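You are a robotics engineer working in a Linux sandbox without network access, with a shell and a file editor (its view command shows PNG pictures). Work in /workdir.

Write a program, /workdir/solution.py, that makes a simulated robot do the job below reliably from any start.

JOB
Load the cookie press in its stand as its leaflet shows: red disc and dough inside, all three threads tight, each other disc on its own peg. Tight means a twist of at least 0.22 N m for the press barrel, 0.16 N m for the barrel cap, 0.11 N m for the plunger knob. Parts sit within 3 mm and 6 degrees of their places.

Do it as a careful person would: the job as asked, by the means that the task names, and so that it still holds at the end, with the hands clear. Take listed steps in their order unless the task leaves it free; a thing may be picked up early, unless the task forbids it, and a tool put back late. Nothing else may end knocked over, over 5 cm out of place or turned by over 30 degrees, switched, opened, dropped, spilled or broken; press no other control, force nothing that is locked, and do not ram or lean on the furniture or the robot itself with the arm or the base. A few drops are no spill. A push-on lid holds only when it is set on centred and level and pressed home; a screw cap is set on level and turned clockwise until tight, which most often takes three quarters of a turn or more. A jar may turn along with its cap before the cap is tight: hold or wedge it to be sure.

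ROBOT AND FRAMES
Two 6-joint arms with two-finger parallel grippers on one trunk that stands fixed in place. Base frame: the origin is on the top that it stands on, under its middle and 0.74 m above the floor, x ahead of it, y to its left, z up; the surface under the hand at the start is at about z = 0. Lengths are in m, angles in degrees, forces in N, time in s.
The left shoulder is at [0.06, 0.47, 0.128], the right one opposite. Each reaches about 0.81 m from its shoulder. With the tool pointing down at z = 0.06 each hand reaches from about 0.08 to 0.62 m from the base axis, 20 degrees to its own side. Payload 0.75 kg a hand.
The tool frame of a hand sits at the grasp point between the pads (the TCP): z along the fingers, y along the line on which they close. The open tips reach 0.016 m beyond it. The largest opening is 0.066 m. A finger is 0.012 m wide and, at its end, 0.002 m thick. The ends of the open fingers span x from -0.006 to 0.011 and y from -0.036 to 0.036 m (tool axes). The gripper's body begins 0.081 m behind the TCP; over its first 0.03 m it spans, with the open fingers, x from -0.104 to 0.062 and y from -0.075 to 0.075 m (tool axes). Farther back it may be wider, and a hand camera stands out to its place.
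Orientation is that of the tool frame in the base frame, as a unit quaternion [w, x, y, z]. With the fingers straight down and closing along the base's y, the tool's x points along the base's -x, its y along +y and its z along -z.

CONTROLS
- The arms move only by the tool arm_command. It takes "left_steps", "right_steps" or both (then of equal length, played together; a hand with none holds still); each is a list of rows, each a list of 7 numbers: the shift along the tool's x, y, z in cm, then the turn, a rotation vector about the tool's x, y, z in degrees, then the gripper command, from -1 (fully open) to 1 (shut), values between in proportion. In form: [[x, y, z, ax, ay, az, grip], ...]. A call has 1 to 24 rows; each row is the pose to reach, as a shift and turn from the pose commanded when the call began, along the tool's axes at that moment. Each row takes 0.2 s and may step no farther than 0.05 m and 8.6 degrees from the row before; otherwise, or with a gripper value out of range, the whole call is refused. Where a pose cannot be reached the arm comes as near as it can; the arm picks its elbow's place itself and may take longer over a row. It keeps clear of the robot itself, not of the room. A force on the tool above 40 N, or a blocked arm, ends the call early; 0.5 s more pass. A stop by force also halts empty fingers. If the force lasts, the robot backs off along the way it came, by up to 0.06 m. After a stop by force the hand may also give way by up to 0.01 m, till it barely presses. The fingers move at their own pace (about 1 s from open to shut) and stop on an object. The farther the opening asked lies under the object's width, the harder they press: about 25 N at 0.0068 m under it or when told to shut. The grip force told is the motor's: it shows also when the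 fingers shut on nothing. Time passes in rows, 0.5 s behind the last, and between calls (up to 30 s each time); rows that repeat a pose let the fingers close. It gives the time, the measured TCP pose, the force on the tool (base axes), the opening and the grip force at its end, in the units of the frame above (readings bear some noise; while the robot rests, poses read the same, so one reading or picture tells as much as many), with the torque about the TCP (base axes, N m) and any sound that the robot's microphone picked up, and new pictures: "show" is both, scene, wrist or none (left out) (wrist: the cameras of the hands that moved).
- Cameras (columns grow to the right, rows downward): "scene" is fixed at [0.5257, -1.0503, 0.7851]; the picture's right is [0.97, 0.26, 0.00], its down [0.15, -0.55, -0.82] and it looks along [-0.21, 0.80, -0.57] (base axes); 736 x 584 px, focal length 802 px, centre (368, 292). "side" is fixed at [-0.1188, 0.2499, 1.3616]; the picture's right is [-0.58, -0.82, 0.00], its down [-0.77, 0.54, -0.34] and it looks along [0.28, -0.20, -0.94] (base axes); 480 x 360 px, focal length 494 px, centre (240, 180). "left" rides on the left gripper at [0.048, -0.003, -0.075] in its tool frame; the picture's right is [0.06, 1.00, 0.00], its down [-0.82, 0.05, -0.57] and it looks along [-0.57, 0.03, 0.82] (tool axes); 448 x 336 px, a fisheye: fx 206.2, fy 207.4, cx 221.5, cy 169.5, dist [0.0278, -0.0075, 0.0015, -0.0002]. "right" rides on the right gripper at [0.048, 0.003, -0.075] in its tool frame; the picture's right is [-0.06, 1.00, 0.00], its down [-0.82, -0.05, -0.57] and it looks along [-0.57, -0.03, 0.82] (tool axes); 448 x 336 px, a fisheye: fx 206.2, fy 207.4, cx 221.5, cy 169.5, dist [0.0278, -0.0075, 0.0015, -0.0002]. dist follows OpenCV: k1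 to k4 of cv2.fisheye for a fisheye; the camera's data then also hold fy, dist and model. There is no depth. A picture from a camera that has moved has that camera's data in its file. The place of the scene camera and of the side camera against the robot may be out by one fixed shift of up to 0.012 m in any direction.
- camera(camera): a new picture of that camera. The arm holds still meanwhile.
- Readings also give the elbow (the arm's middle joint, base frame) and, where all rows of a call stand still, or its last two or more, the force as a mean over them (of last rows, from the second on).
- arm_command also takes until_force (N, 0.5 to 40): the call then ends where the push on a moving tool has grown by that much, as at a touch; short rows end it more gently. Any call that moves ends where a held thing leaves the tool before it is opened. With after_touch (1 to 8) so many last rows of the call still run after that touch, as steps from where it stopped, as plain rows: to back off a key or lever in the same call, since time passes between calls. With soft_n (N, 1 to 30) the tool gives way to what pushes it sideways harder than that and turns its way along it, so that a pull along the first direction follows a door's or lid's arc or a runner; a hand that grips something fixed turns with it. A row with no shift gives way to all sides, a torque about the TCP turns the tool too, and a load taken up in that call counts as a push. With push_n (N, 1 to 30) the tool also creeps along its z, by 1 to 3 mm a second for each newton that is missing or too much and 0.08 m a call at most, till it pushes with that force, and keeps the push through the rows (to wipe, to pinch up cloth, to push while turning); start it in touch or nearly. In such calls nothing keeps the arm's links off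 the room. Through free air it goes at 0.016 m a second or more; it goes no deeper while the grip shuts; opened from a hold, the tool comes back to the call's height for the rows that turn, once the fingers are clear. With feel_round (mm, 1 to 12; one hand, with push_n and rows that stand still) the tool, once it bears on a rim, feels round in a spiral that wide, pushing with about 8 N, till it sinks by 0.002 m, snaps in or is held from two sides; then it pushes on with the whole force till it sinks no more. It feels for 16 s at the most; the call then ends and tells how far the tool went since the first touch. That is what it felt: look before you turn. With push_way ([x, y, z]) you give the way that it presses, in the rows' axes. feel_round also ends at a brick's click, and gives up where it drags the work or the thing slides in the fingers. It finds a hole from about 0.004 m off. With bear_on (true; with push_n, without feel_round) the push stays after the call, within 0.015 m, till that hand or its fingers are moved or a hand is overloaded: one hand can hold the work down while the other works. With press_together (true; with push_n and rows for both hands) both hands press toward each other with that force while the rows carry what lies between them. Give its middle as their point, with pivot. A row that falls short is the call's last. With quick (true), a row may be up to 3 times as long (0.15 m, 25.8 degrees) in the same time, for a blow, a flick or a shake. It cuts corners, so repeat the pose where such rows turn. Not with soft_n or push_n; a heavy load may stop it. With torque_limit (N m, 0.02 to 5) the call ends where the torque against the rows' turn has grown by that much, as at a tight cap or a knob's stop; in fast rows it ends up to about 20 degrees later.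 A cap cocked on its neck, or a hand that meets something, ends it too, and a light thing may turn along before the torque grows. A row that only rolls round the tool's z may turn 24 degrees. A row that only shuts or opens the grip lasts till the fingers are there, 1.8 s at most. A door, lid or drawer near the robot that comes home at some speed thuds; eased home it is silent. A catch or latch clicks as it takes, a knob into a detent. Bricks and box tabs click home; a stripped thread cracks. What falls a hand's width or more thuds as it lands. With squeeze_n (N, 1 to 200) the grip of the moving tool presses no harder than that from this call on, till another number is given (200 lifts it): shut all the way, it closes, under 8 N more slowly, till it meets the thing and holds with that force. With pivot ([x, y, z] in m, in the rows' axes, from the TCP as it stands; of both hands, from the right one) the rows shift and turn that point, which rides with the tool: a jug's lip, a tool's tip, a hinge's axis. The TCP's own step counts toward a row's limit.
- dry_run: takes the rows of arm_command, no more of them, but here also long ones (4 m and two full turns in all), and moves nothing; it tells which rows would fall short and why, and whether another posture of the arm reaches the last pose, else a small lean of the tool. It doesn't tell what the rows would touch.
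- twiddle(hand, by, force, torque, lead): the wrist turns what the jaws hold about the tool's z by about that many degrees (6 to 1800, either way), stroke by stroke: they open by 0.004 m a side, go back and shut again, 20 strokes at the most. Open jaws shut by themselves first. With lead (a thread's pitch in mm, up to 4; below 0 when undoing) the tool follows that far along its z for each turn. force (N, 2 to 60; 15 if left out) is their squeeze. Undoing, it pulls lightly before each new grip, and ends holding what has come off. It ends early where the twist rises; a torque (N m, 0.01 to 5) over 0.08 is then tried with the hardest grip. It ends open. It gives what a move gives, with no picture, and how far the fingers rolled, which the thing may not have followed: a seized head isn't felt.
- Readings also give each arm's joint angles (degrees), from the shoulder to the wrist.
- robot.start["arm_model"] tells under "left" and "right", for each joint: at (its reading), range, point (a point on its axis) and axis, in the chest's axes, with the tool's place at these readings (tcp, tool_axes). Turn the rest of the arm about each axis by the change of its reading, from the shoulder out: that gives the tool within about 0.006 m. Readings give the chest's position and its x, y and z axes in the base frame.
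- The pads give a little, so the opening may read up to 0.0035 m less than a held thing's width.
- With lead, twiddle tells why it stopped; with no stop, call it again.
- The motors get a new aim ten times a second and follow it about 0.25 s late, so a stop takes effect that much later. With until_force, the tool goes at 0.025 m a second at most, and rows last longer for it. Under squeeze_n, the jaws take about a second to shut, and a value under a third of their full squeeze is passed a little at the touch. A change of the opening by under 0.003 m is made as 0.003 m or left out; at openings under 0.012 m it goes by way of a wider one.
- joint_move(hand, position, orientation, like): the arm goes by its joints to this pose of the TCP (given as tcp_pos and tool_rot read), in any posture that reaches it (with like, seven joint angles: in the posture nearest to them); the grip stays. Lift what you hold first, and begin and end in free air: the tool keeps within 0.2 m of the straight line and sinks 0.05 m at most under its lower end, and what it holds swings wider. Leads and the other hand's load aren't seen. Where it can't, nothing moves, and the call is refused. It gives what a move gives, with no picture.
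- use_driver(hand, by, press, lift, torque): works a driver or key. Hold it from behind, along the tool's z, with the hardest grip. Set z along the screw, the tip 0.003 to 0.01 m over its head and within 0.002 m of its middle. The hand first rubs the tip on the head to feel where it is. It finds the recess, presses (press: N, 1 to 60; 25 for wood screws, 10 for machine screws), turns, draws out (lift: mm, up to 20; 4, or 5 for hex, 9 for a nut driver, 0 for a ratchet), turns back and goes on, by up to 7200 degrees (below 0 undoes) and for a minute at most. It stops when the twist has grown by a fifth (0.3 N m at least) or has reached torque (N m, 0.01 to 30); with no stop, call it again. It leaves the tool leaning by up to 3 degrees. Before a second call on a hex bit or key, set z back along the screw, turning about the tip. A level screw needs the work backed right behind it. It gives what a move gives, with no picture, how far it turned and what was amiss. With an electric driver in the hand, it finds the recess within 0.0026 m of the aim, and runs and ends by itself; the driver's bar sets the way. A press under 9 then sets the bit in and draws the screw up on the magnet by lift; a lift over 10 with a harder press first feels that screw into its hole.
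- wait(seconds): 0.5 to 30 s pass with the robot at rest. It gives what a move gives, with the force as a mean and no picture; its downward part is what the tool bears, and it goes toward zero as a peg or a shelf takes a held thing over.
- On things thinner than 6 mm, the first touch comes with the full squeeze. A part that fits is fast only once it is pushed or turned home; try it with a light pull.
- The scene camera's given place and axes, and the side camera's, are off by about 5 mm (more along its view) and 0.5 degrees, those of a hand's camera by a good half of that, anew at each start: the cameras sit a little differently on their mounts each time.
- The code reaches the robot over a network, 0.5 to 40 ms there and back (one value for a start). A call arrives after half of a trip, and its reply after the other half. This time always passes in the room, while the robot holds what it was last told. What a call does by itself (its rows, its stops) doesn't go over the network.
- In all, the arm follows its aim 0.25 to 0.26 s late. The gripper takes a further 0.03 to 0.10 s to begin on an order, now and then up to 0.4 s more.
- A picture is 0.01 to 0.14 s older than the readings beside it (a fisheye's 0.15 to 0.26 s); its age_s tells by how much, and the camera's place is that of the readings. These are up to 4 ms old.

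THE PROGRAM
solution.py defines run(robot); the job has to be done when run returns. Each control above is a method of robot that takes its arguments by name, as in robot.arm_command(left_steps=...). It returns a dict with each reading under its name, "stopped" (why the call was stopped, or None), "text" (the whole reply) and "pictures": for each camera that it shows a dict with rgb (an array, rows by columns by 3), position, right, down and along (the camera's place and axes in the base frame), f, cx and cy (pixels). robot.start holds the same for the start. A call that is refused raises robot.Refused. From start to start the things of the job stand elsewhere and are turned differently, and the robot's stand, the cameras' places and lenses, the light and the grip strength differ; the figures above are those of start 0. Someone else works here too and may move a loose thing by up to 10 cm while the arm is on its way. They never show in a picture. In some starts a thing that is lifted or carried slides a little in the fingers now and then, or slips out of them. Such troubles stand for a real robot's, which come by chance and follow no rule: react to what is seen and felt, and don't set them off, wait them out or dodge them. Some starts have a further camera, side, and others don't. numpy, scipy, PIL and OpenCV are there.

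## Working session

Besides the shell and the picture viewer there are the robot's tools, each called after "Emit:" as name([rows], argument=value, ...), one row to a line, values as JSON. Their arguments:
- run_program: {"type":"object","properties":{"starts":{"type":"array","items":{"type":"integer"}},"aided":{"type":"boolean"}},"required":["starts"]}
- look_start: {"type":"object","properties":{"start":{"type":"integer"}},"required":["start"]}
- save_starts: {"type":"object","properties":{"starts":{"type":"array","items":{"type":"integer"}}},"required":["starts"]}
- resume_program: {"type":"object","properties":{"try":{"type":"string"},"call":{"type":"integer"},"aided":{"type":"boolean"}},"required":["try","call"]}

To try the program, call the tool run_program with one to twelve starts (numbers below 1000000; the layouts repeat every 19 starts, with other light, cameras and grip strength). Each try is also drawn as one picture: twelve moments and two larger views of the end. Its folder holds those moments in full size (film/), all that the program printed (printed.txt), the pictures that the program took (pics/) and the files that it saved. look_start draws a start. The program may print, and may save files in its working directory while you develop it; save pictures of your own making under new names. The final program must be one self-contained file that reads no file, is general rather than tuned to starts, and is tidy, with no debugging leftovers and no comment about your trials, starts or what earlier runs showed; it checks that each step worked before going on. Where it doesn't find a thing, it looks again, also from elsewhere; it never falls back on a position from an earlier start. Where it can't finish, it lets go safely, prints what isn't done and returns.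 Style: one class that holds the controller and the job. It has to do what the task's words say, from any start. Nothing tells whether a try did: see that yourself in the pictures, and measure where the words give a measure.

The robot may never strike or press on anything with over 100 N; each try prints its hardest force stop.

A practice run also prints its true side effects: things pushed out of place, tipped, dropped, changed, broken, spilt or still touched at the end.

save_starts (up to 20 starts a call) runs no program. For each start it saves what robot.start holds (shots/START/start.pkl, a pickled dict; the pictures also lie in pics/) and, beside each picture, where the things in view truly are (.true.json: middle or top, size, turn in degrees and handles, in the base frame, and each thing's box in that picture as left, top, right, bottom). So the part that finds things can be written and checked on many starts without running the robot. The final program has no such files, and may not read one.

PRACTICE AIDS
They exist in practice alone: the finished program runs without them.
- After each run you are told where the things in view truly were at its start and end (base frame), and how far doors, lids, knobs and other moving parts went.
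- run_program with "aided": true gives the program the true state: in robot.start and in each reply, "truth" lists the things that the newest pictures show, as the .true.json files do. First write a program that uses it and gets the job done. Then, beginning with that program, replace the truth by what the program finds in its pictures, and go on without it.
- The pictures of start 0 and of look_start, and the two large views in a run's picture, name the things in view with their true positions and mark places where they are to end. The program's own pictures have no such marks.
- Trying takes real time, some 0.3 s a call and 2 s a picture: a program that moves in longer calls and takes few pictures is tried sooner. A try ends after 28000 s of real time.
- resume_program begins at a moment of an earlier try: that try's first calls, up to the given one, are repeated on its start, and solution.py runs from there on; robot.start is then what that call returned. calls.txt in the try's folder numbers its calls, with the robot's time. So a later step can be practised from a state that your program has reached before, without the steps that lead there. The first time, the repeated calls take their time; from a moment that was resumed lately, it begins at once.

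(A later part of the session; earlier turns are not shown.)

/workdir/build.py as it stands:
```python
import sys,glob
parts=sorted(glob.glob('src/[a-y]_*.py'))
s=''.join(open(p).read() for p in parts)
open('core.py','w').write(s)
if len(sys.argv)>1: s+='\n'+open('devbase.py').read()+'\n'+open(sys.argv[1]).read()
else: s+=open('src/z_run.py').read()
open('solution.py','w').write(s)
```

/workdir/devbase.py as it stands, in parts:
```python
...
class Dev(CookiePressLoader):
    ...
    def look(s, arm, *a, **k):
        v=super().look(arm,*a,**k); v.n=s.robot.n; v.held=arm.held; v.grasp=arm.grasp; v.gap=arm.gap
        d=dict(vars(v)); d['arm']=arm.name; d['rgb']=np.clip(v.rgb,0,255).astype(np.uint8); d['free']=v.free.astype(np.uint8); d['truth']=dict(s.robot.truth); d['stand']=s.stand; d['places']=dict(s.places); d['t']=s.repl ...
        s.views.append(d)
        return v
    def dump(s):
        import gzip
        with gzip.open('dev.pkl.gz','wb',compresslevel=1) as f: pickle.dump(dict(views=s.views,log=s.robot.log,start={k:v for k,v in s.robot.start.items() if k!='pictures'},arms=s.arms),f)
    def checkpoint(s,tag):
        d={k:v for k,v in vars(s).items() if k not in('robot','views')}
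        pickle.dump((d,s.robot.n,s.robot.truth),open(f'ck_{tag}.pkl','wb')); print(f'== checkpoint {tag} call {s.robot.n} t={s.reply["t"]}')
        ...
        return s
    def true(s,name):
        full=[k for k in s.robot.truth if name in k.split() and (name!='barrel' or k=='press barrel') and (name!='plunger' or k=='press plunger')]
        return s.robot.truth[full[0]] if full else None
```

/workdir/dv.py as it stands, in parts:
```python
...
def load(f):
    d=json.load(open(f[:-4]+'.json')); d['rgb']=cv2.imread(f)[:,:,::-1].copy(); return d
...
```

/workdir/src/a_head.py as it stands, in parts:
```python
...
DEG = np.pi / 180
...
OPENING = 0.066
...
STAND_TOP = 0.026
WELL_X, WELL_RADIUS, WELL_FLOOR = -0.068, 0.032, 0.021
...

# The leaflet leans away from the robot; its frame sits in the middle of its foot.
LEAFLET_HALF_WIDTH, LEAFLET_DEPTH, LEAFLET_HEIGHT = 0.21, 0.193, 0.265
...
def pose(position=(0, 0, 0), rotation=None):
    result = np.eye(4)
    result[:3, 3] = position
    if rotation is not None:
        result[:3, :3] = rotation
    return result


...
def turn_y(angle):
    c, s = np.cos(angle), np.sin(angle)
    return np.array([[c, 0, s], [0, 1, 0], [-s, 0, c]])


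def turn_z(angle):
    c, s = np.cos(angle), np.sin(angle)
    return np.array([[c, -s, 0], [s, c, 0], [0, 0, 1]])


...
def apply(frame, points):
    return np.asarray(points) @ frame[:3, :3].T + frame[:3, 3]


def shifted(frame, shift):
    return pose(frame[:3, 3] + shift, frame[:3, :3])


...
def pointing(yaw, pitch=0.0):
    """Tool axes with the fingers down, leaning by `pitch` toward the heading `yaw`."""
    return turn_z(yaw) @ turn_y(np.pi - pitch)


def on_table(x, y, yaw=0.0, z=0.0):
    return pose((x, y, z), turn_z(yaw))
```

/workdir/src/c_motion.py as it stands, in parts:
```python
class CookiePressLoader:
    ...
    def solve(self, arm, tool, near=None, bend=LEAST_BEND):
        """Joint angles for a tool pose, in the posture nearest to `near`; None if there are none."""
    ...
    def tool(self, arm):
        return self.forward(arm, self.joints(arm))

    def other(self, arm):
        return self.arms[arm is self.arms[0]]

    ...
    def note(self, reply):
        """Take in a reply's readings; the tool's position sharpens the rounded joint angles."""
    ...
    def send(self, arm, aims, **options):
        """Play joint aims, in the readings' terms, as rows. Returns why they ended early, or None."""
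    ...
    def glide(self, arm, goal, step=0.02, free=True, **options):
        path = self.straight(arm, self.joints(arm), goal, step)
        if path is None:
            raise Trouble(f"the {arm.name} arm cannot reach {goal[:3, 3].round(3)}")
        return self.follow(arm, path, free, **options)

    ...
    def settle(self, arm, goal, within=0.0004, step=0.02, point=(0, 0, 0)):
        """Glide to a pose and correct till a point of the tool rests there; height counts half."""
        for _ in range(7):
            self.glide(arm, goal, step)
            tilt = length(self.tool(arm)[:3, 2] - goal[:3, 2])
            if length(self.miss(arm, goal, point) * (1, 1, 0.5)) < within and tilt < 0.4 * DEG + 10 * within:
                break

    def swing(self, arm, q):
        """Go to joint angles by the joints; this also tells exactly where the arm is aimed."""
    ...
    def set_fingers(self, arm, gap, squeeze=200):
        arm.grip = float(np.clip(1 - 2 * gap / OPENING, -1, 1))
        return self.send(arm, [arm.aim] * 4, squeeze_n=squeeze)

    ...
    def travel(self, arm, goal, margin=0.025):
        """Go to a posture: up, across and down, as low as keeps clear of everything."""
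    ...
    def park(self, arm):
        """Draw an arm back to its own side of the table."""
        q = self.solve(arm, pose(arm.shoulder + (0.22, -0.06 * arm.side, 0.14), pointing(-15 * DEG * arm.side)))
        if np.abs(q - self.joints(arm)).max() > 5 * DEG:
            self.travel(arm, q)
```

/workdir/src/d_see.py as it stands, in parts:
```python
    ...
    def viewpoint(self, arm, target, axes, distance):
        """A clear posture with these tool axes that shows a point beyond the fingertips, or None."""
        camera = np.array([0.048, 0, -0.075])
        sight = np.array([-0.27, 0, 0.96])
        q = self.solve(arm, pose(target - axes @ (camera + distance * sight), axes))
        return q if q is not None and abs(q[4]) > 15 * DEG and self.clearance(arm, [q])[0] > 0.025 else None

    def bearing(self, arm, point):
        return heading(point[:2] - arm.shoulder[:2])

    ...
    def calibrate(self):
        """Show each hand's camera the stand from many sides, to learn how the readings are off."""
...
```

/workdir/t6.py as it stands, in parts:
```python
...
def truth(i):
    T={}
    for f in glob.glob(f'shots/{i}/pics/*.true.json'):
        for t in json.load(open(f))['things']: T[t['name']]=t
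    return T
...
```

View /workdir/v/m.png

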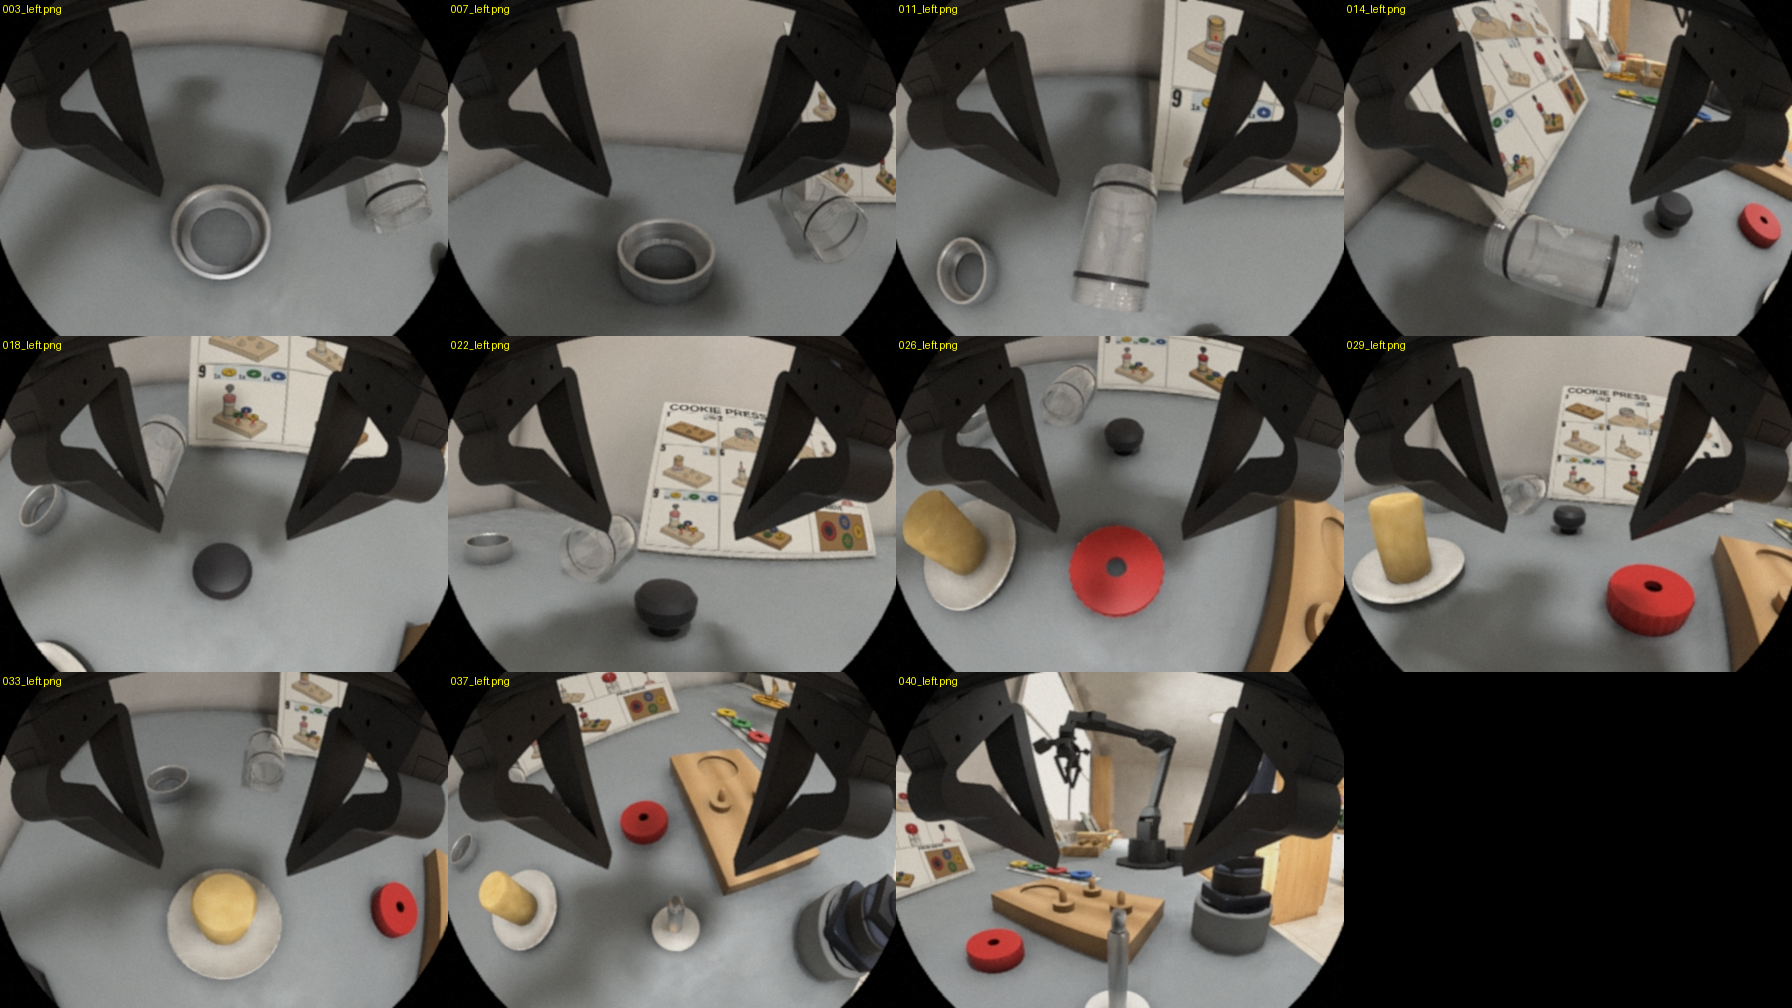

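```bash
cd /workdir && cat > e2.py <<'EOF'
def run(robot):
    c=Dev(robot); R=[]
    try:
        a=c.arms[1]; P=np.array([.25,-.05,.15]); yaw=c.bearing(a,P)
        c.swing(a,c.solve(a,pose(P,pointing(yaw))))
        def rec(tag): R.append((tag,c.reply['t'],a.aim.copy(),a.read.copy(),c.reply['right_wrist_force']))
        base=a.aim.copy(); rec('s')
        def to(d,tag,n=2):
            c.send(a,[base+d*DEG*np.ones(6)]*n); rec(tag)
        def wait(s): c.note(c.robot.wait(seconds=s)); rec('w')
        to(-3,'big'); wait(.5); wait(1); wait(2); wait(4)
        for d in np.arange(-2.75,0.01,.25): to(d,'up')
        wait(.5); wait(1); wait(2); wait(4)
        for d in np.arange(-.25,-3.01,-.25): to(d,'dn')
        to(-2.4,'rel'); wait(1); wait(4)
        to(0,'big'); to(-.6,'rel'); wait(1); wait(4)
        to(0.1,'big'); to(-.6,'rel');to(0.1,'big'); to(-.6,'rel')
        to(-2.0,'big'); to(-2.0,'same'); to(-0.5,'big');to(-0.5,'same')
        for tag,t,aim,rd,f in R: print(f'{tag:4s} {t:6.1f} aim {(aim-base)[0]/DEG:6.2f} read {(rd-base)/DEG} lag {(rd-aim)/DEG} {f}')
    except Exception: traceback.print_exc(file=sys.stdout)
EOF
python3 build.py e2.py
```

```text
(no output)
```

Emit:
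run_program(starts=[0], aided=true)

```text
start 0: the program ran to its end; ended at 0 s after 1 calls; force stops 0; side effects: none; picture: runs/007_start0/film.png
truly, at the start (base frame, m): press stand middle [0.207, -0.053, 0.028], turned 155.0 degrees; nose ring middle [0.43, 0.34, 0.01], turned -38.0 degrees; blue disc middle [0.234, -0.242, 0.016], turned -112.0 degrees; red disc middle [0.302, -0.269, 0.016], turned -112.0 degrees; green disc middle [0.371, -0.297, 0.016], turned -112.0 degrees; yellow disc middle [0.44, -0.324, 0.016], turned -112.0 degrees; chilled dough log middle [0.257, 0.248, 0.034], turned -75.0 degrees; press plunger middle [0.138, 0.116, 0.045], turned 68.0 degrees; press barrel middle [0.481, 0.205, 0.026], turned -3.0 degrees; barrel cap middle [0.26, 0.122, 0.009], turned 176.0 degrees; plunger knob middle [0.39, 0.127, 0.016], turned -73.0 degrees; white saucer middle [0.257, 0.248, 0.007], turned -75.0 degrees; ribbed drainer middle [0.337, -0.283, 0.007], turned -112.0 degrees; press leaflet middle [0.634, -0.03, 0.133], turned -90.0 degrees
truly, at the end (base frame, m): press stand middle [0.207, -0.053, 0.028], turned 155.0 degrees; nose ring middle [0.43, 0.34, 0.01], turned -38.0 degrees; blue disc middle [0.234, -0.242, 0.016], turned -112.0 degrees; red disc middle [0.302, -0.269, 0.016], turned -112.0 degrees; green disc middle [0.371, -0.297, 0.016], turned -112.0 degrees; yellow disc middle [0.44, -0.324, 0.016], turned -112.0 degrees; chilled dough log middle [0.257, 0.248, 0.034], turned -75.0 degrees; press plunger middle [0.138, 0.116, 0.045], turned 68.0 degrees; press barrel middle [0.481, 0.205, 0.026], turned -3.0 degrees; barrel cap middle [0.26, 0.122, 0.009], turned 176.0 degrees; plunger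 knob middle [0.39, 0.127, 0.016], turned -73.0 degrees; white saucer middle [0.257, 0.248, 0.007], turned -75.0 degrees; ribbed drainer middle [0.337, -0.283, 0.007], turned -112.0 degrees; press leaflet middle [0.634, -0.03, 0.133], turned -90.0 degrees
REFUSED joint_move it found no way there; nothing moved
Traceback (most recent call last):
  File "solution.py", line 473, in swing
    reply = self.robot.joint_move(
  File "solution.py", line 715, in g
    try: o=f(**k)
           ~^^^^^
Refused: it found no way there; nothing moved

The above exception was the direct cause of the following exception:

Traceback (most recent call last):
  File "solution.py", line 752, in run
    c.swing(a,c.solve(a,pose(P,pointing(yaw))))
    ~~~~~~~^^^^^^^^^^^^^^^^^^^^^^^^^^^^^^^^^^^^
  File "solution.py", line 478, in swing
    raise Trouble(f"the {arm.name} arm found no way: {refusal}") from refusal
<run_path>.Trouble: the right arm found no way: it found no way there; nothing moved
```

```bash
cd /workdir && sed -i 's/        c.swing(a,c.solve/        c.park(c.arms[0]); c.swing(a,c.solve/' e2.py && python3 build.py e2.py
```

```text
(no output)
```

Emit:
run_program(starts=[0], aided=true)

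```text
start 0: the program ran to its end; ended at 3 s after 3 calls; force stops 0; side effects: none; picture: runs/008_start0/film.png
truly, at the start (base frame, m): press stand middle [0.207, -0.053, 0.028], turned 155.0 degrees; nose ring middle [0.43, 0.34, 0.01], turned -38.0 degrees; blue disc middle [0.234, -0.242, 0.016], turned -112.0 degrees; red disc middle [0.302, -0.269, 0.016], turned -112.0 degrees; green disc middle [0.371, -0.297, 0.016], turned -112.0 degrees; yellow disc middle [0.44, -0.324, 0.016], turned -112.0 degrees; chilled dough log middle [0.257, 0.248, 0.034], turned -75.0 degrees; press plunger middle [0.138, 0.116, 0.045], turned 68.0 degrees; press barrel middle [0.481, 0.205, 0.026], turned -3.0 degrees; barrel cap middle [0.26, 0.122, 0.009], turned 176.0 degrees; plunger knob middle [0.39, 0.127, 0.016], turned -73.0 degrees; white saucer middle [0.257, 0.248, 0.007], turned -75.0 degrees; ribbed drainer middle [0.337, -0.283, 0.007], turned -112.0 degrees; press leaflet middle [0.634, -0.03, 0.133], turned -90.0 degrees
truly, at the end (base frame, m): press stand middle [0.207, -0.053, 0.028], turned 155.0 degrees; nose ring middle [0.43, 0.34, 0.01], turned -38.0 degrees; blue disc middle [0.234, -0.242, 0.016], turned -112.0 degrees; red disc middle [0.302, -0.269, 0.016], turned -112.0 degrees; green disc middle [0.371, -0.297, 0.016], turned -112.0 degrees; yellow disc middle [0.44, -0.324, 0.016], turned -112.0 degrees; chilled dough log middle [0.257, 0.248, 0.034], turned -75.0 degrees; press plunger middle [0.138, 0.116, 0.045], turned 68.0 degrees; press barrel middle [0.481, 0.205, 0.026], turned -3.0 degrees; barrel cap middle [0.26, 0.122, 0.009], turned 176.0 degrees; plunger knob middle [0.39, 0.127, 0.016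], turned -73.0 degrees; ribbed drainer middle [0.337, -0.283, 0.007], turned -112.0 degrees; white saucer middle [0.257, 0.248, 0.007], turned -75.0 degrees; press leaflet middle [0.634, -0.03, 0.133], turned -90.0 degrees
REFUSED arm_command row 1 steps farther than a row can; nothing moved
Traceback (most recent call last):
  File "solution.py", line 758, in run
    to(-3,'big'); wait(.5); wait(1); wait(2); wait(4)
    ~~^^^^^^^^^^
  File "solution.py", line 756, in to
    c.send(a,[base+d*DEG*np.ones(6)]*n); rec(tag)
    ~~~~~~^^^^^^^^^^^^^^^^^^^^^^^^^^^^^
  File "solution.py", line 407, in send
    reply = self.robot.arm_command(**{arm.name + "_steps": rows}, **options)
  File "solution.py", line 715, in g
    try: o=f(**k)
           ~^^^^^
Refused: row 1 steps farther than a row can; nothing moved
```

```bash
cd /workdir && python3 - <<'EOF'
s=open('e2.py').read()
s=s.replace("c.send(a,[base+d*DEG*np.ones(6)]*n); rec(tag)","g=base+d*DEG*np.ones(6); c.send(a,list(np.linspace(a.aim,g,2+int(abs(g-a.aim)[0]/DEG))[1:])+[g]*(n-1)); rec(tag)")
open('e2.py','w').write(s)
EOF
python3 build.py e2.py
```

```text
(no output)
```

Emit:
run_program(starts=[0], aided=true)

```text
start 0: the program ran to its end; ended at 68 s after 50 calls; force stops 0; side effects: none; picture: runs/009_start0/film.png
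truly, at the start (base frame, m): press stand middle [0.207, -0.053, 0.028], turned 155.0 degrees; nose ring middle [0.43, 0.34, 0.01], turned -38.0 degrees; blue disc middle [0.234, -0.242, 0.016], turned -112.0 degrees; red disc middle [0.302, -0.269, 0.016], turned -112.0 degrees; green disc middle [0.371, -0.297, 0.016], turned -112.0 degrees; yellow disc middle [0.44, -0.324, 0.016], turned -112.0 degrees; chilled dough log middle [0.257, 0.248, 0.034], turned -75.0 degrees; press plunger middle [0.138, 0.116, 0.045], turned 68.0 degrees; press barrel middle [0.481, 0.205, 0.026], turned -3.0 degrees; barrel cap middle [0.26, 0.122, 0.009], turned 176.0 degrees; plunger knob middle [0.39, 0.127, 0.016], turned -73.0 degrees; white saucer middle [0.257, 0.248, 0.007], turned -75.0 degrees; ribbed drainer middle [0.337, -0.283, 0.007], turned -112.0 degrees; press leaflet middle [0.634, -0.03, 0.133], turned -90.0 degrees
truly, at the end (base frame, m): press stand middle [0.207, -0.053, 0.028], turned 155.0 degrees; nose ring middle [0.43, 0.34, 0.01], turned -38.0 degrees; blue disc middle [0.234, -0.242, 0.016], turned -112.0 degrees; red disc middle [0.302, -0.269, 0.016], turned -112.0 degrees; green disc middle [0.371, -0.297, 0.016], turned -112.0 degrees; yellow disc middle [0.44, -0.324, 0.016], turned -112.0 degrees; chilled dough log middle [0.257, 0.248, 0.034], turned -75.0 degrees; press plunger middle [0.138, 0.116, 0.045], turned 68.0 degrees; press barrel middle [0.481, 0.205, 0.026], turned -3.0 degrees; barrel cap middle [0.26, 0.122, 0.009], turned 176.0 degrees; plunger knob middle [0.39, 0.127, 0.016], turned -73.0 degrees; ribbed drainer middle [0.337, -0.283, 0.007], turned -112.0 degrees; white saucer middle [0.257, 0.248, 0.007], turned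 -75.0 degrees; press leaflet middle [0.634, -0.03, 0.133], turned -90.0 degrees
 -0.05  0.05  0.25] [0.6, 0.4, -1.0]
dn     41.9 aim  -2.00 read [-1.79 -0.25 -1.18 -1.91 -2.12 -1.8 ] lag [ 0.21  1.75  0.82  0.09 -0.12  0.2 ] [0.5, 2.0, 0.1]
dn     42.8 aim  -2.25 read [-1.94 -0.39 -1.34 -2.29 -2.21 -1.8 ] lag [ 0.31  1.86  0.91 -0.04  0.04  0.45] [0.4, 1.2, -1.5]
dn     43.7 aim  -2.50 read [-2.36 -0.66 -1.68 -2.4  -2.51 -2.2 ] lag [ 0.14  1.84  0.82  0.1  -0.01  0.3 ] [0.6, 0.7, -1.3]
dn     44.6 aim  -2.75 read [-2.61 -0.69 -2.47 -2.72 -2.53 -2.5 ] lag [0.14 2.06 0.28 0.03 0.22 0.25] [-0.1, 0.0, -1.1]
dn     45.5 aim  -3.00 read [-2.75 -0.99 -2.52 -3.1  -2.7  -2.6 ] lag [ 0.25  2.01  0.48 -0.1   0.3   0.4 ] [0.6, 0.8, -0.7]
rel    46.5 aim  -2.40 read [-2.64 -0.98 -2.56 -2.49 -2.03 -2.5 ] lag [-0.24  1.42 -0.16 -0.09  0.37 -0.1 ] [0.0, -0.1, -0.5]
w      48.0 aim  -2.40 read [-2.64 -0.99 -2.56 -2.49 -2.03 -2.5 ] lag [-0.24  1.41 -0.16 -0.09  0.37 -0.1 ] [0.3, -0.2, -0.3]
w      52.5 aim  -2.40 read [-2.6  -1.03 -2.55 -2.52 -2.   -2.5 ] lag [-0.2   1.37 -0.15 -0.12  0.4  -0.1 ] [1.1, 0.6, -0.4]
big    53.8 aim   0.00 read [-0.04  0.28  0.17 -0.09 -0.09  0.1 ] lag [-0.04  0.28  0.17 -0.09 -0.09  0.1 ] [0.7, 1.4, 1.1]
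rel    54.7 aim  -0.60 read [-0.48  0.26 -0.33 -0.51  0.01 -0.3 ] lag [0.12 0.86 0.27 0.09 0.61 0.3 ] [-2.2, -1.3, -0.3]
w      56.2 aim  -0.60 read [-0.49  0.27 -0.36 -0.51 -0.01 -0.3 ] lag [0.11 0.87 0.24 0.09 0.59 0.3 ] [-1.1, -1.2, 0.1]
w      60.7 aim  -0.60 read [-0.5   0.29 -0.45 -0.47 -0.01 -0.3 ] lag [0.1  0.89 0.15 0.13 0.59 0.3 ] [-0.7, 0.3, -0.5]
big    61.6 aim   0.10 read [ 0.24  0.27  0.34 -0.2  -0.11  0.3 ] lag [ 0.14  0.17  0.24 -0.3  -0.21  0.2 ] [0.6, 0.4, 0.1]
rel    62.5 aim  -0.60 read [-0.5   0.36 -0.16 -0.62 -0.31 -0.3 ] lag [ 0.1   0.96  0.44 -0.02  0.29  0.3 ] [-1.2, -2.2, 0.0]
big    63.5 aim   0.10 read [-0.01  0.64 -0.13 -0.08  0.43  0.1 ] lag [-0.11  0.54 -0.23 -0.18  0.33  0.  ] [-0.8, -1.8, 0.1]
rel    64.4 aim  -0.60 read [-0.53  0.67 -0.23 -0.49 -0.38 -0.3 ] lag [0.07 1.27 0.37 0.11 0.22 0.3 ] [0.1, 1.0, 0.5]
big    65.5 aim  -2.00 read [-1.86 -0.21 -1.09 -1.9  -1.84 -2.  ] lag [0.14 1.79 0.91 0.1  0.16 0.  ] [0.0, 0.8, -1.2]
same   66.4 aim  -2.00 read [-1.86 -0.21 -1.16 -1.9  -1.81 -2.  ] lag [0.14 1.79 0.84 0.1  0.19 0.  ] [0.5, 0.5, -1.0]
big    67.5 aim  -0.50 read [-0.56 -0.24  0.13 -0.6  -1.11 -0.8 ] lag [-0.06  0.26  0.63 -0.1  -0.61 -0.3 ] [0.0, 1.0, 0.3]
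same   68.4 aim  -0.50 read [-0.56 -0.23  0.15 -0.6  -1.11 -0.8 ] lag [-0.06  0.27  0.65 -0.1  -0.61 -0.3 ] [-0.3, -0.4, 1.3]
```

```bash
cd /workdir && cat runs/009_start0/printed.txt | head -30
```

```text
s       3.0 aim   0.00 read [-0.01  0.28  0.06 -0.08  0.2   0.4 ] lag [-0.01  0.28  0.06 -0.08  0.2   0.4 ] [-0.3, -0.7, 0.2]
big     4.5 aim  -3.00 read [-2.85 -0.93 -2.84 -2.9  -2.79 -2.9 ] lag [0.15 2.07 0.16 0.1  0.21 0.1 ] [1.8, 2.0, -0.3]
w       5.5 aim  -3.00 read [-2.86 -0.95 -2.86 -2.9  -2.8  -2.9 ] lag [0.14 2.05 0.14 0.1  0.2  0.1 ] [0.2, 2.1, -0.8]
w       7.0 aim  -3.00 read [-2.88 -1.01 -2.86 -2.91 -2.82 -2.9 ] lag [0.12 1.99 0.14 0.09 0.18 0.1 ] [0.9, 2.1, -0.6]
w       9.5 aim  -3.00 read [-2.87 -1.08 -2.85 -2.9  -2.83 -2.9 ] lag [0.13 1.92 0.15 0.1  0.17 0.1 ] [0.0, 2.4, 0.5]
w      14.0 aim  -3.00 read [-2.9  -1.21 -2.86 -2.92 -2.91 -2.9 ] lag [0.1  1.79 0.14 0.08 0.09 0.1 ] [0.7, 1.0, -0.1]
up     15.0 aim  -2.75 read [-2.73 -1.21 -2.85 -2.89 -2.81 -2.8 ] lag [ 0.02  1.54 -0.1  -0.14 -0.06 -0.05] [1.8, 2.5, 0.1]
up     15.9 aim  -2.50 read [-2.71 -1.22 -2.56 -2.38 -2.71 -2.8 ] lag [-0.21  1.28 -0.06  0.12 -0.21 -0.3 ] [0.7, 2.7, -0.1]
up     16.8 aim  -2.25 read [-2.47 -1.21 -2.45 -2.3  -2.32 -2.6 ] lag [-0.22  1.04 -0.2  -0.05 -0.07 -0.35] [0.4, 1.5, 0.5]
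up     17.7 aim  -2.00 read [-2.2  -1.22 -2.04 -2.12 -2.2  -2.2 ] lag [-0.2   0.78 -0.04 -0.12 -0.2  -0.2 ] [-0.2, -0.2, -0.5]
up     18.6 aim  -1.75 read [-1.86 -1.07 -1.86 -1.9  -1.39 -1.9 ] lag [-0.11  0.68 -0.11 -0.15  0.36 -0.15] [-1.5, -2.0, -0.3]
up     19.5 aim  -1.50 read [-1.67 -1.06 -1.37 -1.7  -1.5  -1.7 ] lag [-0.17  0.44  0.13 -0.2  -0.   -0.2 ] [-0.6, 0.2, -1.0]
up     20.5 aim  -1.25 read [-1.42 -0.74 -1.37 -1.42 -1.01 -1.4 ] lag [-0.17  0.51 -0.12 -0.17  0.24 -0.15] [0.5, -1.0, -0.1]
up     21.4 aim  -1.00 read [-1.14 -0.41 -0.97 -1.19 -0.63 -1.2 ] lag [-0.14  0.59  0.03 -0.19  0.37 -0.2 ] [-0.6, -2.0, -1.2]
up     22.3 aim  -0.75 read [-0.93 -0.32 -0.88 -0.99 -0.63 -1.  ] lag [-0.18  0.43 -0.13 -0.24  0.12 -0.25] [0.4, 0.3, 1.2]
up     23.2 aim  -0.50 read [-0.63 -0.06 -0.7  -0.79 -0.53 -0.8 ] lag [-0.13  0.44 -0.2  -0.29 -0.03 -0.3 ] [-0.1, 0.2, 1.2]
up     24.1 aim  -0.25 read [-0.37  0.3  -0.45 -0.5  -0.11 -0.5 ] lag [-0.12  0.55 -0.2  -0.25  0.14 -0.25] [0.2, -0.6, 1.1]
up     25.1 aim   0.00 read [-0.14  0.49 -0.18 -0.29  0.26 -0.2 ] lag [-0.14  0.49 -0.18 -0.29  0.26 -0.2 ] [0.1, -0.6, 0.3]
w      26.1 aim   0.00 read [-0.13  0.53 -0.19 -0.29  0.28 -0.2 ] lag [-0.13  0.53 -0.19 -0.29  0.28 -0.2 ] [-0.9, -1.6, 0.6]
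w      27.6 aim   0.00 read [-0.13  0.54 -0.17 -0.29  0.29 -0.2 ] lag [-0.13  0.54 -0.17 -0.29  0.29 -0.2 ] [-0.1, -0.1, 0.5]
w      30.1 aim   0.00 read [-0.09  0.58 -0.17 -0.27  0.28 -0.2 ] lag [-0.09  0.58 -0.17 -0.27  0.28 -0.2 ] [-0.3, -0.7, 0.1]
w      34.6 aim   0.00 read [-0.1   0.66 -0.2  -0.22  0.37 -0.2 ] lag [-0.1   0.66 -0.2  -0.22  0.37 -0.2 ] [-0.6, -0.9, -0.8]
dn     35.5 aim  -0.25 read [-0.08  0.64 -0.17 -0.31  0.3  -0.2 ] lag [ 0.17  0.89  0.08 -0.06  0.55  0.05] [-1.0, -1.2, -0.9]
dn     36.4 aim  -0.50 read [-0.34  0.64 -0.17 -0.39 -0.01 -0.4 ] lag [0.16 1.14 0.33 0.11 0.49 0.1 ] [-0.1, -0.9, 0.0]
dn     37.3 aim  -0.75 read [-0.57  0.63 -0.35 -0.6  -0.88 -0.6 ] lag [ 0.18  1.38  0.4   0.15 -0.13  0.15] [1.2, 2.3, 0.0]
dn     38.2 aim  -1.00 read [-0.83  0.61 -0.37 -0.99 -1.04 -0.9 ] lag [ 0.17  1.61  0.63  0.01 -0.04  0.1 ] [0.9, 1.3, -0.9]
dn     39.1 aim  -1.25 read [-0.99  0.59 -0.58 -1.12 -1.24 -1.1 ] lag [0.26 1.84 0.67 0.13 0.01 0.15] [-0.5, 0.1, -1.2]
dn     40.0 aim  -1.50 read [-1.16  0.37 -0.74 -1.6  -1.29 -1.2 ] lag [ 0.34  1.87  0.76 -0.1   0.21  0.3 ] [0.7, 1.1, -0.5]
dn     41.0 aim  -1.75 read [-1.46  0.19 -0.94 -1.8  -1.7  -1.5 ] lag [ 0.29  1.94  0.81 -0.05  0.05  0.25] [0.6, 0.4, -1.0]
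dn     41.9 aim  -2.00 read [-1.79 -0.25 -1.18 -1.91 -2.12 -1.8 ] lag [ 0.21  1.75  0.82  0.09 -0.12  0.2 ] [0.5, 2.0, 0.1]
```

```bash
cd /workdir && cat > e2.py <<'EOF'
def run(robot):
    c=Dev(robot); R=[]
    try:
        a=c.arms[1]; P=np.array([.25,-.05,.15]); yaw=c.bearing(a,P)
        c.park(c.arms[0]); c.swing(a,c.solve(a,pose(P,pointing(yaw))))
        def test(tag,rows,n=8,**k):
            out=[]
            for i in range(n):
                r=rows(i); c.note(c.robot.arm_command(right_steps=[[*x,-1] for x in r],**k)); out.append(np.r_[c.tool(a)[:3,3]*1000,a.read/DEG])
            out=np.array(out); 
            print(tag,'sd of diff/sqrt2',(np.diff(out[::1],axis=0).std(0)/1.41).round(2),'t',c.reply['t'])
        Z=[0]*6
        test('zero',lambda i:[Z,Z])
        test('tiny',lambda i:[[0,0,.001*(-1)**i,0,0,0]]*2)
        test('0.2mm',lambda i:[[0,0,.02*(-1)**i,0,0,0]]*2)
        test('1mm there and back',lambda i:[[0,0,-.1,0,0,0],Z,Z])
        test('3mm tb',lambda i:[[0,0,-.3,0,0,0],Z,Z])
        test('20mm tb',lambda i:[[0,0,-2,0,0,0]]*2+[Z,Z])
        test('20mm tb slow',lambda i:[[0,0,-2,0,0,0]]*2+[[0,0,-z,0,0,0] for z in np.linspace(2,0,20)]+[Z])
        test('20mm tb until',lambda i:[[0,0,-2,0,0,0]]*2+[Z,Z],until_force=30)
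        test('20mm tb long hold',lambda i:[[0,0,-2,0,0,0]]*2+[Z]*10)
        test('roll tb',lambda i:[[0,0,0,0,0,5]]*2+[Z]*2)
    except Exception: traceback.print_exc(file=sys.stdout)
EOF
python3 build.py e2.py
```

```text
(no output)
```

Emit:
run_program(starts=[0], aided=true)

```text
start 0: the program ran to its end; ended at 148 s after 82 calls; force stops 0; side effects: none; picture: runs/010_start0/film.png
truly, at the start (base frame, m): press stand middle [0.207, -0.053, 0.028], turned 155.0 degrees; nose ring middle [0.43, 0.34, 0.01], turned -38.0 degrees; blue disc middle [0.234, -0.242, 0.016], turned -112.0 degrees; red disc middle [0.302, -0.269, 0.016], turned -112.0 degrees; green disc middle [0.371, -0.297, 0.016], turned -112.0 degrees; yellow disc middle [0.44, -0.324, 0.016], turned -112.0 degrees; chilled dough log middle [0.257, 0.248, 0.034], turned -75.0 degrees; press plunger middle [0.138, 0.116, 0.045], turned 68.0 degrees; press barrel middle [0.481, 0.205, 0.026], turned -3.0 degrees; barrel cap middle [0.26, 0.122, 0.009], turned 176.0 degrees; plunger knob middle [0.39, 0.127, 0.016], turned -73.0 degrees; white saucer middle [0.257, 0.248, 0.007], turned -75.0 degrees; ribbed drainer middle [0.337, -0.283, 0.007], turned -112.0 degrees; press leaflet middle [0.634, -0.03, 0.133], turned -90.0 degrees
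truly, at the end (base frame, m): press stand middle [0.207, -0.053, 0.028], turned 155.0 degrees; nose ring middle [0.43, 0.34, 0.01], turned -38.0 degrees; blue disc middle [0.234, -0.242, 0.016], turned -112.0 degrees; red disc middle [0.302, -0.269, 0.016], turned -112.0 degrees; green disc middle [0.371, -0.297, 0.016], turned -112.0 degrees; yellow disc middle [0.44, -0.324, 0.016], turned -112.0 degrees; chilled dough log middle [0.257, 0.248, 0.034], turned -75.0 degrees; press plunger middle [0.138, 0.116, 0.045], turned 68.0 degrees; press barrel middle [0.481, 0.205, 0.026], turned -3.0 degrees; barrel cap middle [0.26, 0.122, 0.009], turned 176.0 degrees; plunger knob middle [0.39, 0.127, 0.016], turned -73.0 degrees; ribbed drainer middle [0.337, -0.283, 0.007], turned -112.0 degrees; white saucer middle [0.257, 0.248, 0.007], turned -75.0 degrees; press leaflet middle [0.634, -0.03, 0.133], turned -90.0 degrees
zero sd of diff/sqrt2 [0.05 0.03 0.03 0.01 0.01 0.01 0.01 0.01 0.  ] t 10.3
tiny sd of diff/sqrt2 [0.05 0.06 0.02 0.01 0.01 0.01 0.   0.02 0.  ] t 17.6
0.2mm sd of diff/sqrt2 [0.05 0.05 0.03 0.01 0.01 0.01 0.   0.02 0.  ] t 25.0
1mm there and back sd of diff/sqrt2 [0.02 0.04 0.03 0.   0.01 0.01 0.   0.02 0.  ] t 33.9
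3mm tb sd of diff/sqrt2 [0.05 0.16 0.04 0.   0.01 0.02 0.   0.05 0.02] t 42.8
20mm tb sd of diff/sqrt2 [0.19 0.49 0.73 0.01 0.01 0.14 0.01 0.06 0.02] t 53.3
20mm tb slow sd of diff/sqrt2 [0.28 0.49 1.04 0.01 0.01 0.2  0.01 0.09 0.  ] t 94.2
20mm tb until sd of diff/sqrt2 [0.26 0.37 0.58 0.02 0.01 0.12 0.01 0.08 0.04] t 114.3
20mm tb long hold sd of diff/sqrt2 [0.33 0.59 1.24 0.01 0.01 0.24 0.01 0.1  0.02] t 137.7
roll tb sd of diff/sqrt2 [0.16 0.34 0.49 0.02 0.02 0.11 0.1  0.17 0.1 ] t 148.2
```

```bash
cd /workdir && python3 -c "
import json
for t in json.load(open('/workdir/shots/0/pics/000_scene.true.json'))['things']: print(t)" | cut -c1-300 | head -30; cat t6.py | head -20
```

```text
{'name': 'press stand', 'centre': [0.207, -0.053, 0.028], 'size': [0.23, 0.13, 0.055], 'yaw': 155.0, 'tilt': 0, 'foot_top_z': [0.0, 0.055], 'box': [258, 269, 418, 373]}
{'name': 'nose ring', 'centre': [0.43, 0.34, 0.01], 'size': [0.062, 0.062, 0.02], 'yaw': -38.0, 'tilt': 0, 'foot_top_z': [0.0, 0.02], 'box': [488, 210, 521, 234]}
{'name': 'blue disc', 'centre': [0.234, -0.242, 0.016], 'size': [0.052, 0.052, 0.006], 'yaw': -112.0, 'tilt': 0, 'foot_top_z': [0.013, 0.019], 'box': [298, 381, 335, 408]}
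{'name': 'red disc', 'centre': [0.302, -0.269, 0.016], 'size': [0.052, 0.052, 0.006], 'yaw': -112.0, 'tilt': 0, 'foot_top_z': [0.013, 0.019], 'box': [339, 402, 377, 431]}
{'name': 'green disc', 'centre': [0.371, -0.297, 0.016], 'size': [0.052, 0.052, 0.006], 'yaw': -112.0, 'tilt': 0, 'foot_top_z': [0.013, 0.019], 'box': [383, 424, 422, 455]}
{'name': 'yellow disc', 'centre': [0.44, -0.324, 0.016], 'size': [0.052, 0.052, 0.006], 'yaw': -112.0, 'tilt': 0, 'foot_top_z': [0.013, 0.019], 'box': [429, 448, 470, 480]}
{'name': 'chilled dough log', 'centre': [0.257, 0.248, 0.034], 'size': [0.043, 0.043, 0.06], 'yaw': -75.0, 'tilt': 0, 'foot_top_z': [0.004, 0.064], 'box': [397, 206, 420, 241]}
{'name': 'press plunger', 'centre': [0.138, 0.116, 0.045], 'size': [0.046, 0.046, 0.09], 'yaw': 68.0, 'tilt': 0, 'foot_top_z': [0.0, 0.09], 'box': [315, 220, 340, 271]}
{'name': 'press barrel', 'centre': [0.481, 0.205, 0.026], 'size': [0.053, 0.053, 0.1], 'yaw': -3.0, 'tilt': 90, 'foot_top_z': [0.0, 0.053], 'box': [495, 235, 556, 272]}
{'name': 'barrel cap', 'centre': [0.26, 0.122, 0.009], 'size': [0.062, 0.062, 0.017], 'yaw': 176.0, 'tilt': 0, 'foot_top_z': [0.0, 0.017], 'box': [377, 256, 411, 282]}
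{'name': 'plunger knob', 'centre': [0.39, 0.127, 0.016], 'size': [0.04, 0.04, 0.031], 'yaw': -73.0, 'tilt': 0, 'foot_top_z': [0.0, 0.031], 'box': [456, 262, 479, 285]}
{'name': 'white saucer', 'centre': [0.257, 0.248, 0.007], 'size': [0.1, 0.1, 0.013], 'yaw': -75.0, 'tilt': 0, 'foot_top_z': [0.0, 0.013], 'box': [382, 221, 434, 247]}
{'name': 'ribbed drainer', 'centre': [0.337, -0.283, 0.007], 'size': [0.068, 0.29, 0.013], 'yaw': -112.0, 'tilt': 0, 'foot_top_z': [0.0, 0.013], 'box': [284, 380, 484, 500]}
{'name': 'press leaflet', 'centre': [0.634, -0.03, 0.133], 'size': [0.42, 0.193, 0.265], 'yaw': -90.0, 'tilt': 0, 'foot_top_z': [0.0, 0.265], 'box': [531, 148, 694, 469]}
from dv import *
def truth(i):
    T={}
    for f in glob.glob(f'shots/{i}/pics/*.true.json'):
        for t in json.load(open(f))['things']: T[t['name']]=t
    return T
if __name__=='__main__':
  out=[]
  for i in range(19):
    T=truth(i); t=T.get('press leaflet',dict(centre=[.634,.02,0],yaw=-90)); s=pickle.load(open(f'shots/{i}/start.pkl','rb'))
    u,v=np.meshgrid(np.linspace(0.0,.23,115),np.linspace(.42,-.04,75))
    P=np.stack([u,-.0965+v*.193,v*.265],-1)@Rz(t['yaw']).T+[*t['centre'][:2],0]
    row=[]
    for c in('scene','side','left','right'):
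        cam=Cam(s['pictures'][c]); uv=cam.proj(P).astype(np.float32); row.append(cv2.remap(cam.rgb,uv[...,0],uv[...,1],cv2.INTER_CUBIC))
    out.append(np.hstack(row))
  out.append(out[0]*0)
  cv2.imwrite('v/a.png',cv2.resize(np.vstack([np.hstack(out[k:k+2]) for k in range(0,20,2)]),None,fx=1.5,fy=1.5)[:,:,::-1])
```

```bash
cd /workdir && python3 - <<'EOF'
s=open('src/a_head.py').read()
s=s.replace('''# The leaflet leans away''','''# Each part's frame sits in the middle of its foot, with z along its axis.
PARTS = {name: SimpleNamespace(radius=radius, height=height) for name, radius, height in (
    ("ring", 0.031, 0.020), ("barrel", 0.0265, 0.100), ("dough", 0.0215, 0.060), ("plunger", 0.023, 0.090),
    ("cap", 0.031, 0.017), ("knob", 0.020, 0.031), ("red", 0.026, 0.006), ("blue", 0.026, 0.006),
    ("green", 0.026, 0.006), ("yellow", 0.026, 0.006))}

# The leaflet leans away''')
open('src/a_head.py','w').write(s)
s=open('devbase.py').read()
s=s[:s.index("    def true(s,name):")]+'''    NAMES=dict(stand='press stand',ring='nose ring',barrel='press barrel',dough='chilled dough log',plunger='press plunger',cap='barrel cap',knob='plunger knob',leaflet='press leaflet',red='red disc',blue='blue disc',green='green disc',yellow='yellow disc',saucer='white saucer',drainer='ribbed drainer')
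    def true(s,name): return s.robot.truth.get(s.NAMES[name])
    def true_frame(s,name):
        t=s.true(name)
        if t is None: return None
        R=turn_z(t['yaw']*DEG)@turn_y(t['tilt']*DEG) if t['tilt']>45 else turn_z(t['yaw']*DEG)
        return pose(np.array(t['centre'])-R[:,2]*PARTS[name].height/2,R)
    def cheat(s):
        for n in PARTS:
            f=s.true_frame(n)
            if f is not None: s.places[n]=f
        t=s.true('leaflet')
        if t: s.leaflet=on_table(t['centre'][0],t['centre'][1],(t['yaw']+90)*DEG)@on_table(-0.0965,0)
    def tell(s,*names,cam='scene'):
        s.robot.camera(camera=cam)
        for n in names:
            t=s.true(n); print('   truth',n,{k:v for k,v in t.items() if k not in('name','box','size')})
    def say(s,arm,tag=''):
        r=s.reply; T=s.tool(arm)
        print(f'{tag} [{s.robot.n}] t={r["t"]} tcp {(T[:3,3]*1000).round(1)} z-axis {(T[:2,2]/DEG).round(1)} F {r[arm.name+"_wrist_force"]} M {r[arm.name+"_wrist_torque"]} gap {arm.gap*1000:.1f} gf {r[arm.name+"_gripper_force"]} stop {r["stopped"]}')
'''
open('devbase.py','w').write(s)
EOF
cat > e3.py <<'EOF'
def run(robot):
    c=Dev(robot); t0=time.time()
    try:
        S=c.calibrate(); c.cheat(); c.checkpoint('cal')
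        for a in c.arms: print(a.name,a.offsets/DEG,a.mount[:3]*1000,a.mount[3:]/DEG)
        L,R=c.arms
        for arm,names in ((R,['red','yellow','stand']),(L,['ring','barrel','knob','cap','dough','plunger'])):
            c.park(c.other(arm))
            for n in names:
                P=apply(c.stand,(WELL_X,0,STAND_TOP)) if n=='stand' else apply(c.places[n],(0,0,PARTS[n].height/2))
                for pitch,dists in ((10,(.13,.15,.17,.2)),(40,(.13,.15,.17,.2)),(62,(.13,.15,.17,.2))):
                    qs=[c.viewpoint(arm,P,pointing(c.bearing(arm,P)+dy*DEG,pitch*DEG),d) for d in dists for dy in (0,20,-20,40,-40)]
                    qs=[q for q in qs if q is not None]
                    if not qs: print('no view',n,pitch); continue
                    try: c.travel(arm,qs[0])
                    except Trouble as e: print(n,pitch,e); continue
                    c.look(arm); c.views[-1]['tag']=n; c.cheat()
        for arm in (L,R):
            c.park(c.other(arm)); c.set_fingers(arm,0.0)
            P=apply(c.stand,(-0.022,0,STAND_TOP)); g=pose(P+[0,0,.06],pointing(c.bearing(arm,P)))
            c.travel(arm,c.solve(arm,shifted(g,[0,0,.04]))); c.look(arm); c.views[-1]['tag']='shut'
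            c.settle(arm,shifted(g,[0,0,-.035]),0.001); c.say(arm,'above')
            for k in range(8):
                c.glide(arm,shifted(g,[0,0,-.04-.002*k]),free=False) if k==0 else c.note(c.robot.arm_command(**{arm.name+'_steps':[[0,0,.3,0,0,0,1]]*3})); c.say(arm,f'down {k}')
            arm.aim=None; c.note(c.robot.arm_command(**{arm.name+'_steps':[[0,0,-4,0,0,0,1]]*3})); c.set_fingers(arm,OPENING)
    except Exception: traceback.print_exc(file=sys.stdout)
    c.dump(); print('real',time.time()-t0)
EOF
python3 build.py e3.py
```

```text
(no output)
```

Emit:
run_program(starts=[0], aided=true)

```text
start 0: the program ran to its end; ended at 75 s after 77 calls; force stops 0; side effects: none; picture: runs/011_start0/film.png
truly, at the start (base frame, m): press stand middle [0.207, -0.053, 0.028], turned 155.0 degrees; nose ring middle [0.43, 0.34, 0.01], turned -38.0 degrees; blue disc middle [0.234, -0.242, 0.016], turned -112.0 degrees; red disc middle [0.302, -0.269, 0.016], turned -112.0 degrees; green disc middle [0.371, -0.297, 0.016], turned -112.0 degrees; yellow disc middle [0.44, -0.324, 0.016], turned -112.0 degrees; chilled dough log middle [0.257, 0.248, 0.034], turned -75.0 degrees; press plunger middle [0.138, 0.116, 0.045], turned 68.0 degrees; press barrel middle [0.481, 0.205, 0.026], turned -3.0 degrees; barrel cap middle [0.26, 0.122, 0.009], turned 176.0 degrees; plunger knob middle [0.39, 0.127, 0.016], turned -73.0 degrees; white saucer middle [0.257, 0.248, 0.007], turned -75.0 degrees; ribbed drainer middle [0.337, -0.283, 0.007], turned -112.0 degrees; press leaflet middle [0.634, -0.03, 0.133], turned -90.0 degrees
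truly, at the end (base frame, m): press stand middle [0.247, -0.096, 0.028], turned 155.0 degrees; nose ring middle [0.43, 0.34, 0.01], turned -38.0 degrees; blue disc middle [0.234, -0.242, 0.016], turned -112.0 degrees; red disc middle [0.302, -0.269, 0.016], turned -112.0 degrees; green disc middle [0.371, -0.297, 0.016], turned -112.0 degrees; yellow disc middle [0.44, -0.324, 0.016], turned -112.0 degrees; chilled dough log middle [0.257, 0.248, 0.034], turned -75.0 degrees; press plunger middle [0.138, 0.116, 0.045], turned 68.0 degrees; press barrel middle [0.481, 0.205, 0.026], turned -3.0 degrees; barrel cap middle [0.26, 0.122, 0.009], turned 176.0 degrees; plunger knob middle [0.39, 0.127, 0.016], turned -73.0 degrees; ribbed drainer middle [0.337, -0.283, 0.007], turned -112.0 degrees; sugar bee middle [0.305, -0.58, 0.038], turned 0.0 degrees; sugar bee middle [0.253, -0.58, 0.038], turned 0.0 degrees; cake pillar middle [0.357, -0.58, 0.05], turned -90.0 degrees; white saucer middle [0.257, 0.248, 0.007], turned -75.0 degrees
== checkpoint cal call 68 t=66.9
left [-0.24  0.17  0.04  0.28  0.12 -1.49] [-1.22 -2.37 -6.41] [0.01 0.11 0.12]
right [-0.59  0.01  0.03  1.92  0.63 -1.23] [1.48 0.55 2.26] [-0.16  0.5   0.27]
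REFUSED arm_command row 1 steps farther than a row can; nothing moved
Traceback (most recent call last):
  File "solution.py", line 785, in run
    try: c.travel(arm,qs[0])
         ~~~~~~~~^^^^^^^^^^^
  File "solution.py", line 580, in travel
    self.follow(arm, up[1:])
    ~~~~~~~~~~~^^^^^^^^^^^^^
  File "solution.py", line 434, in follow
    ended = self.send(arm, aims + aims[-1:], **options)
  File "solution.py", line 413, in send
    reply = self.robot.arm_command(**{arm.name + "_steps": rows}, **options)
  File "solution.py", line 721, in g
    try: o=f(**k)
           ~^^^^^
Refused: row 1 steps farther than a row can; nothing moved
real 68.79569983482361
```

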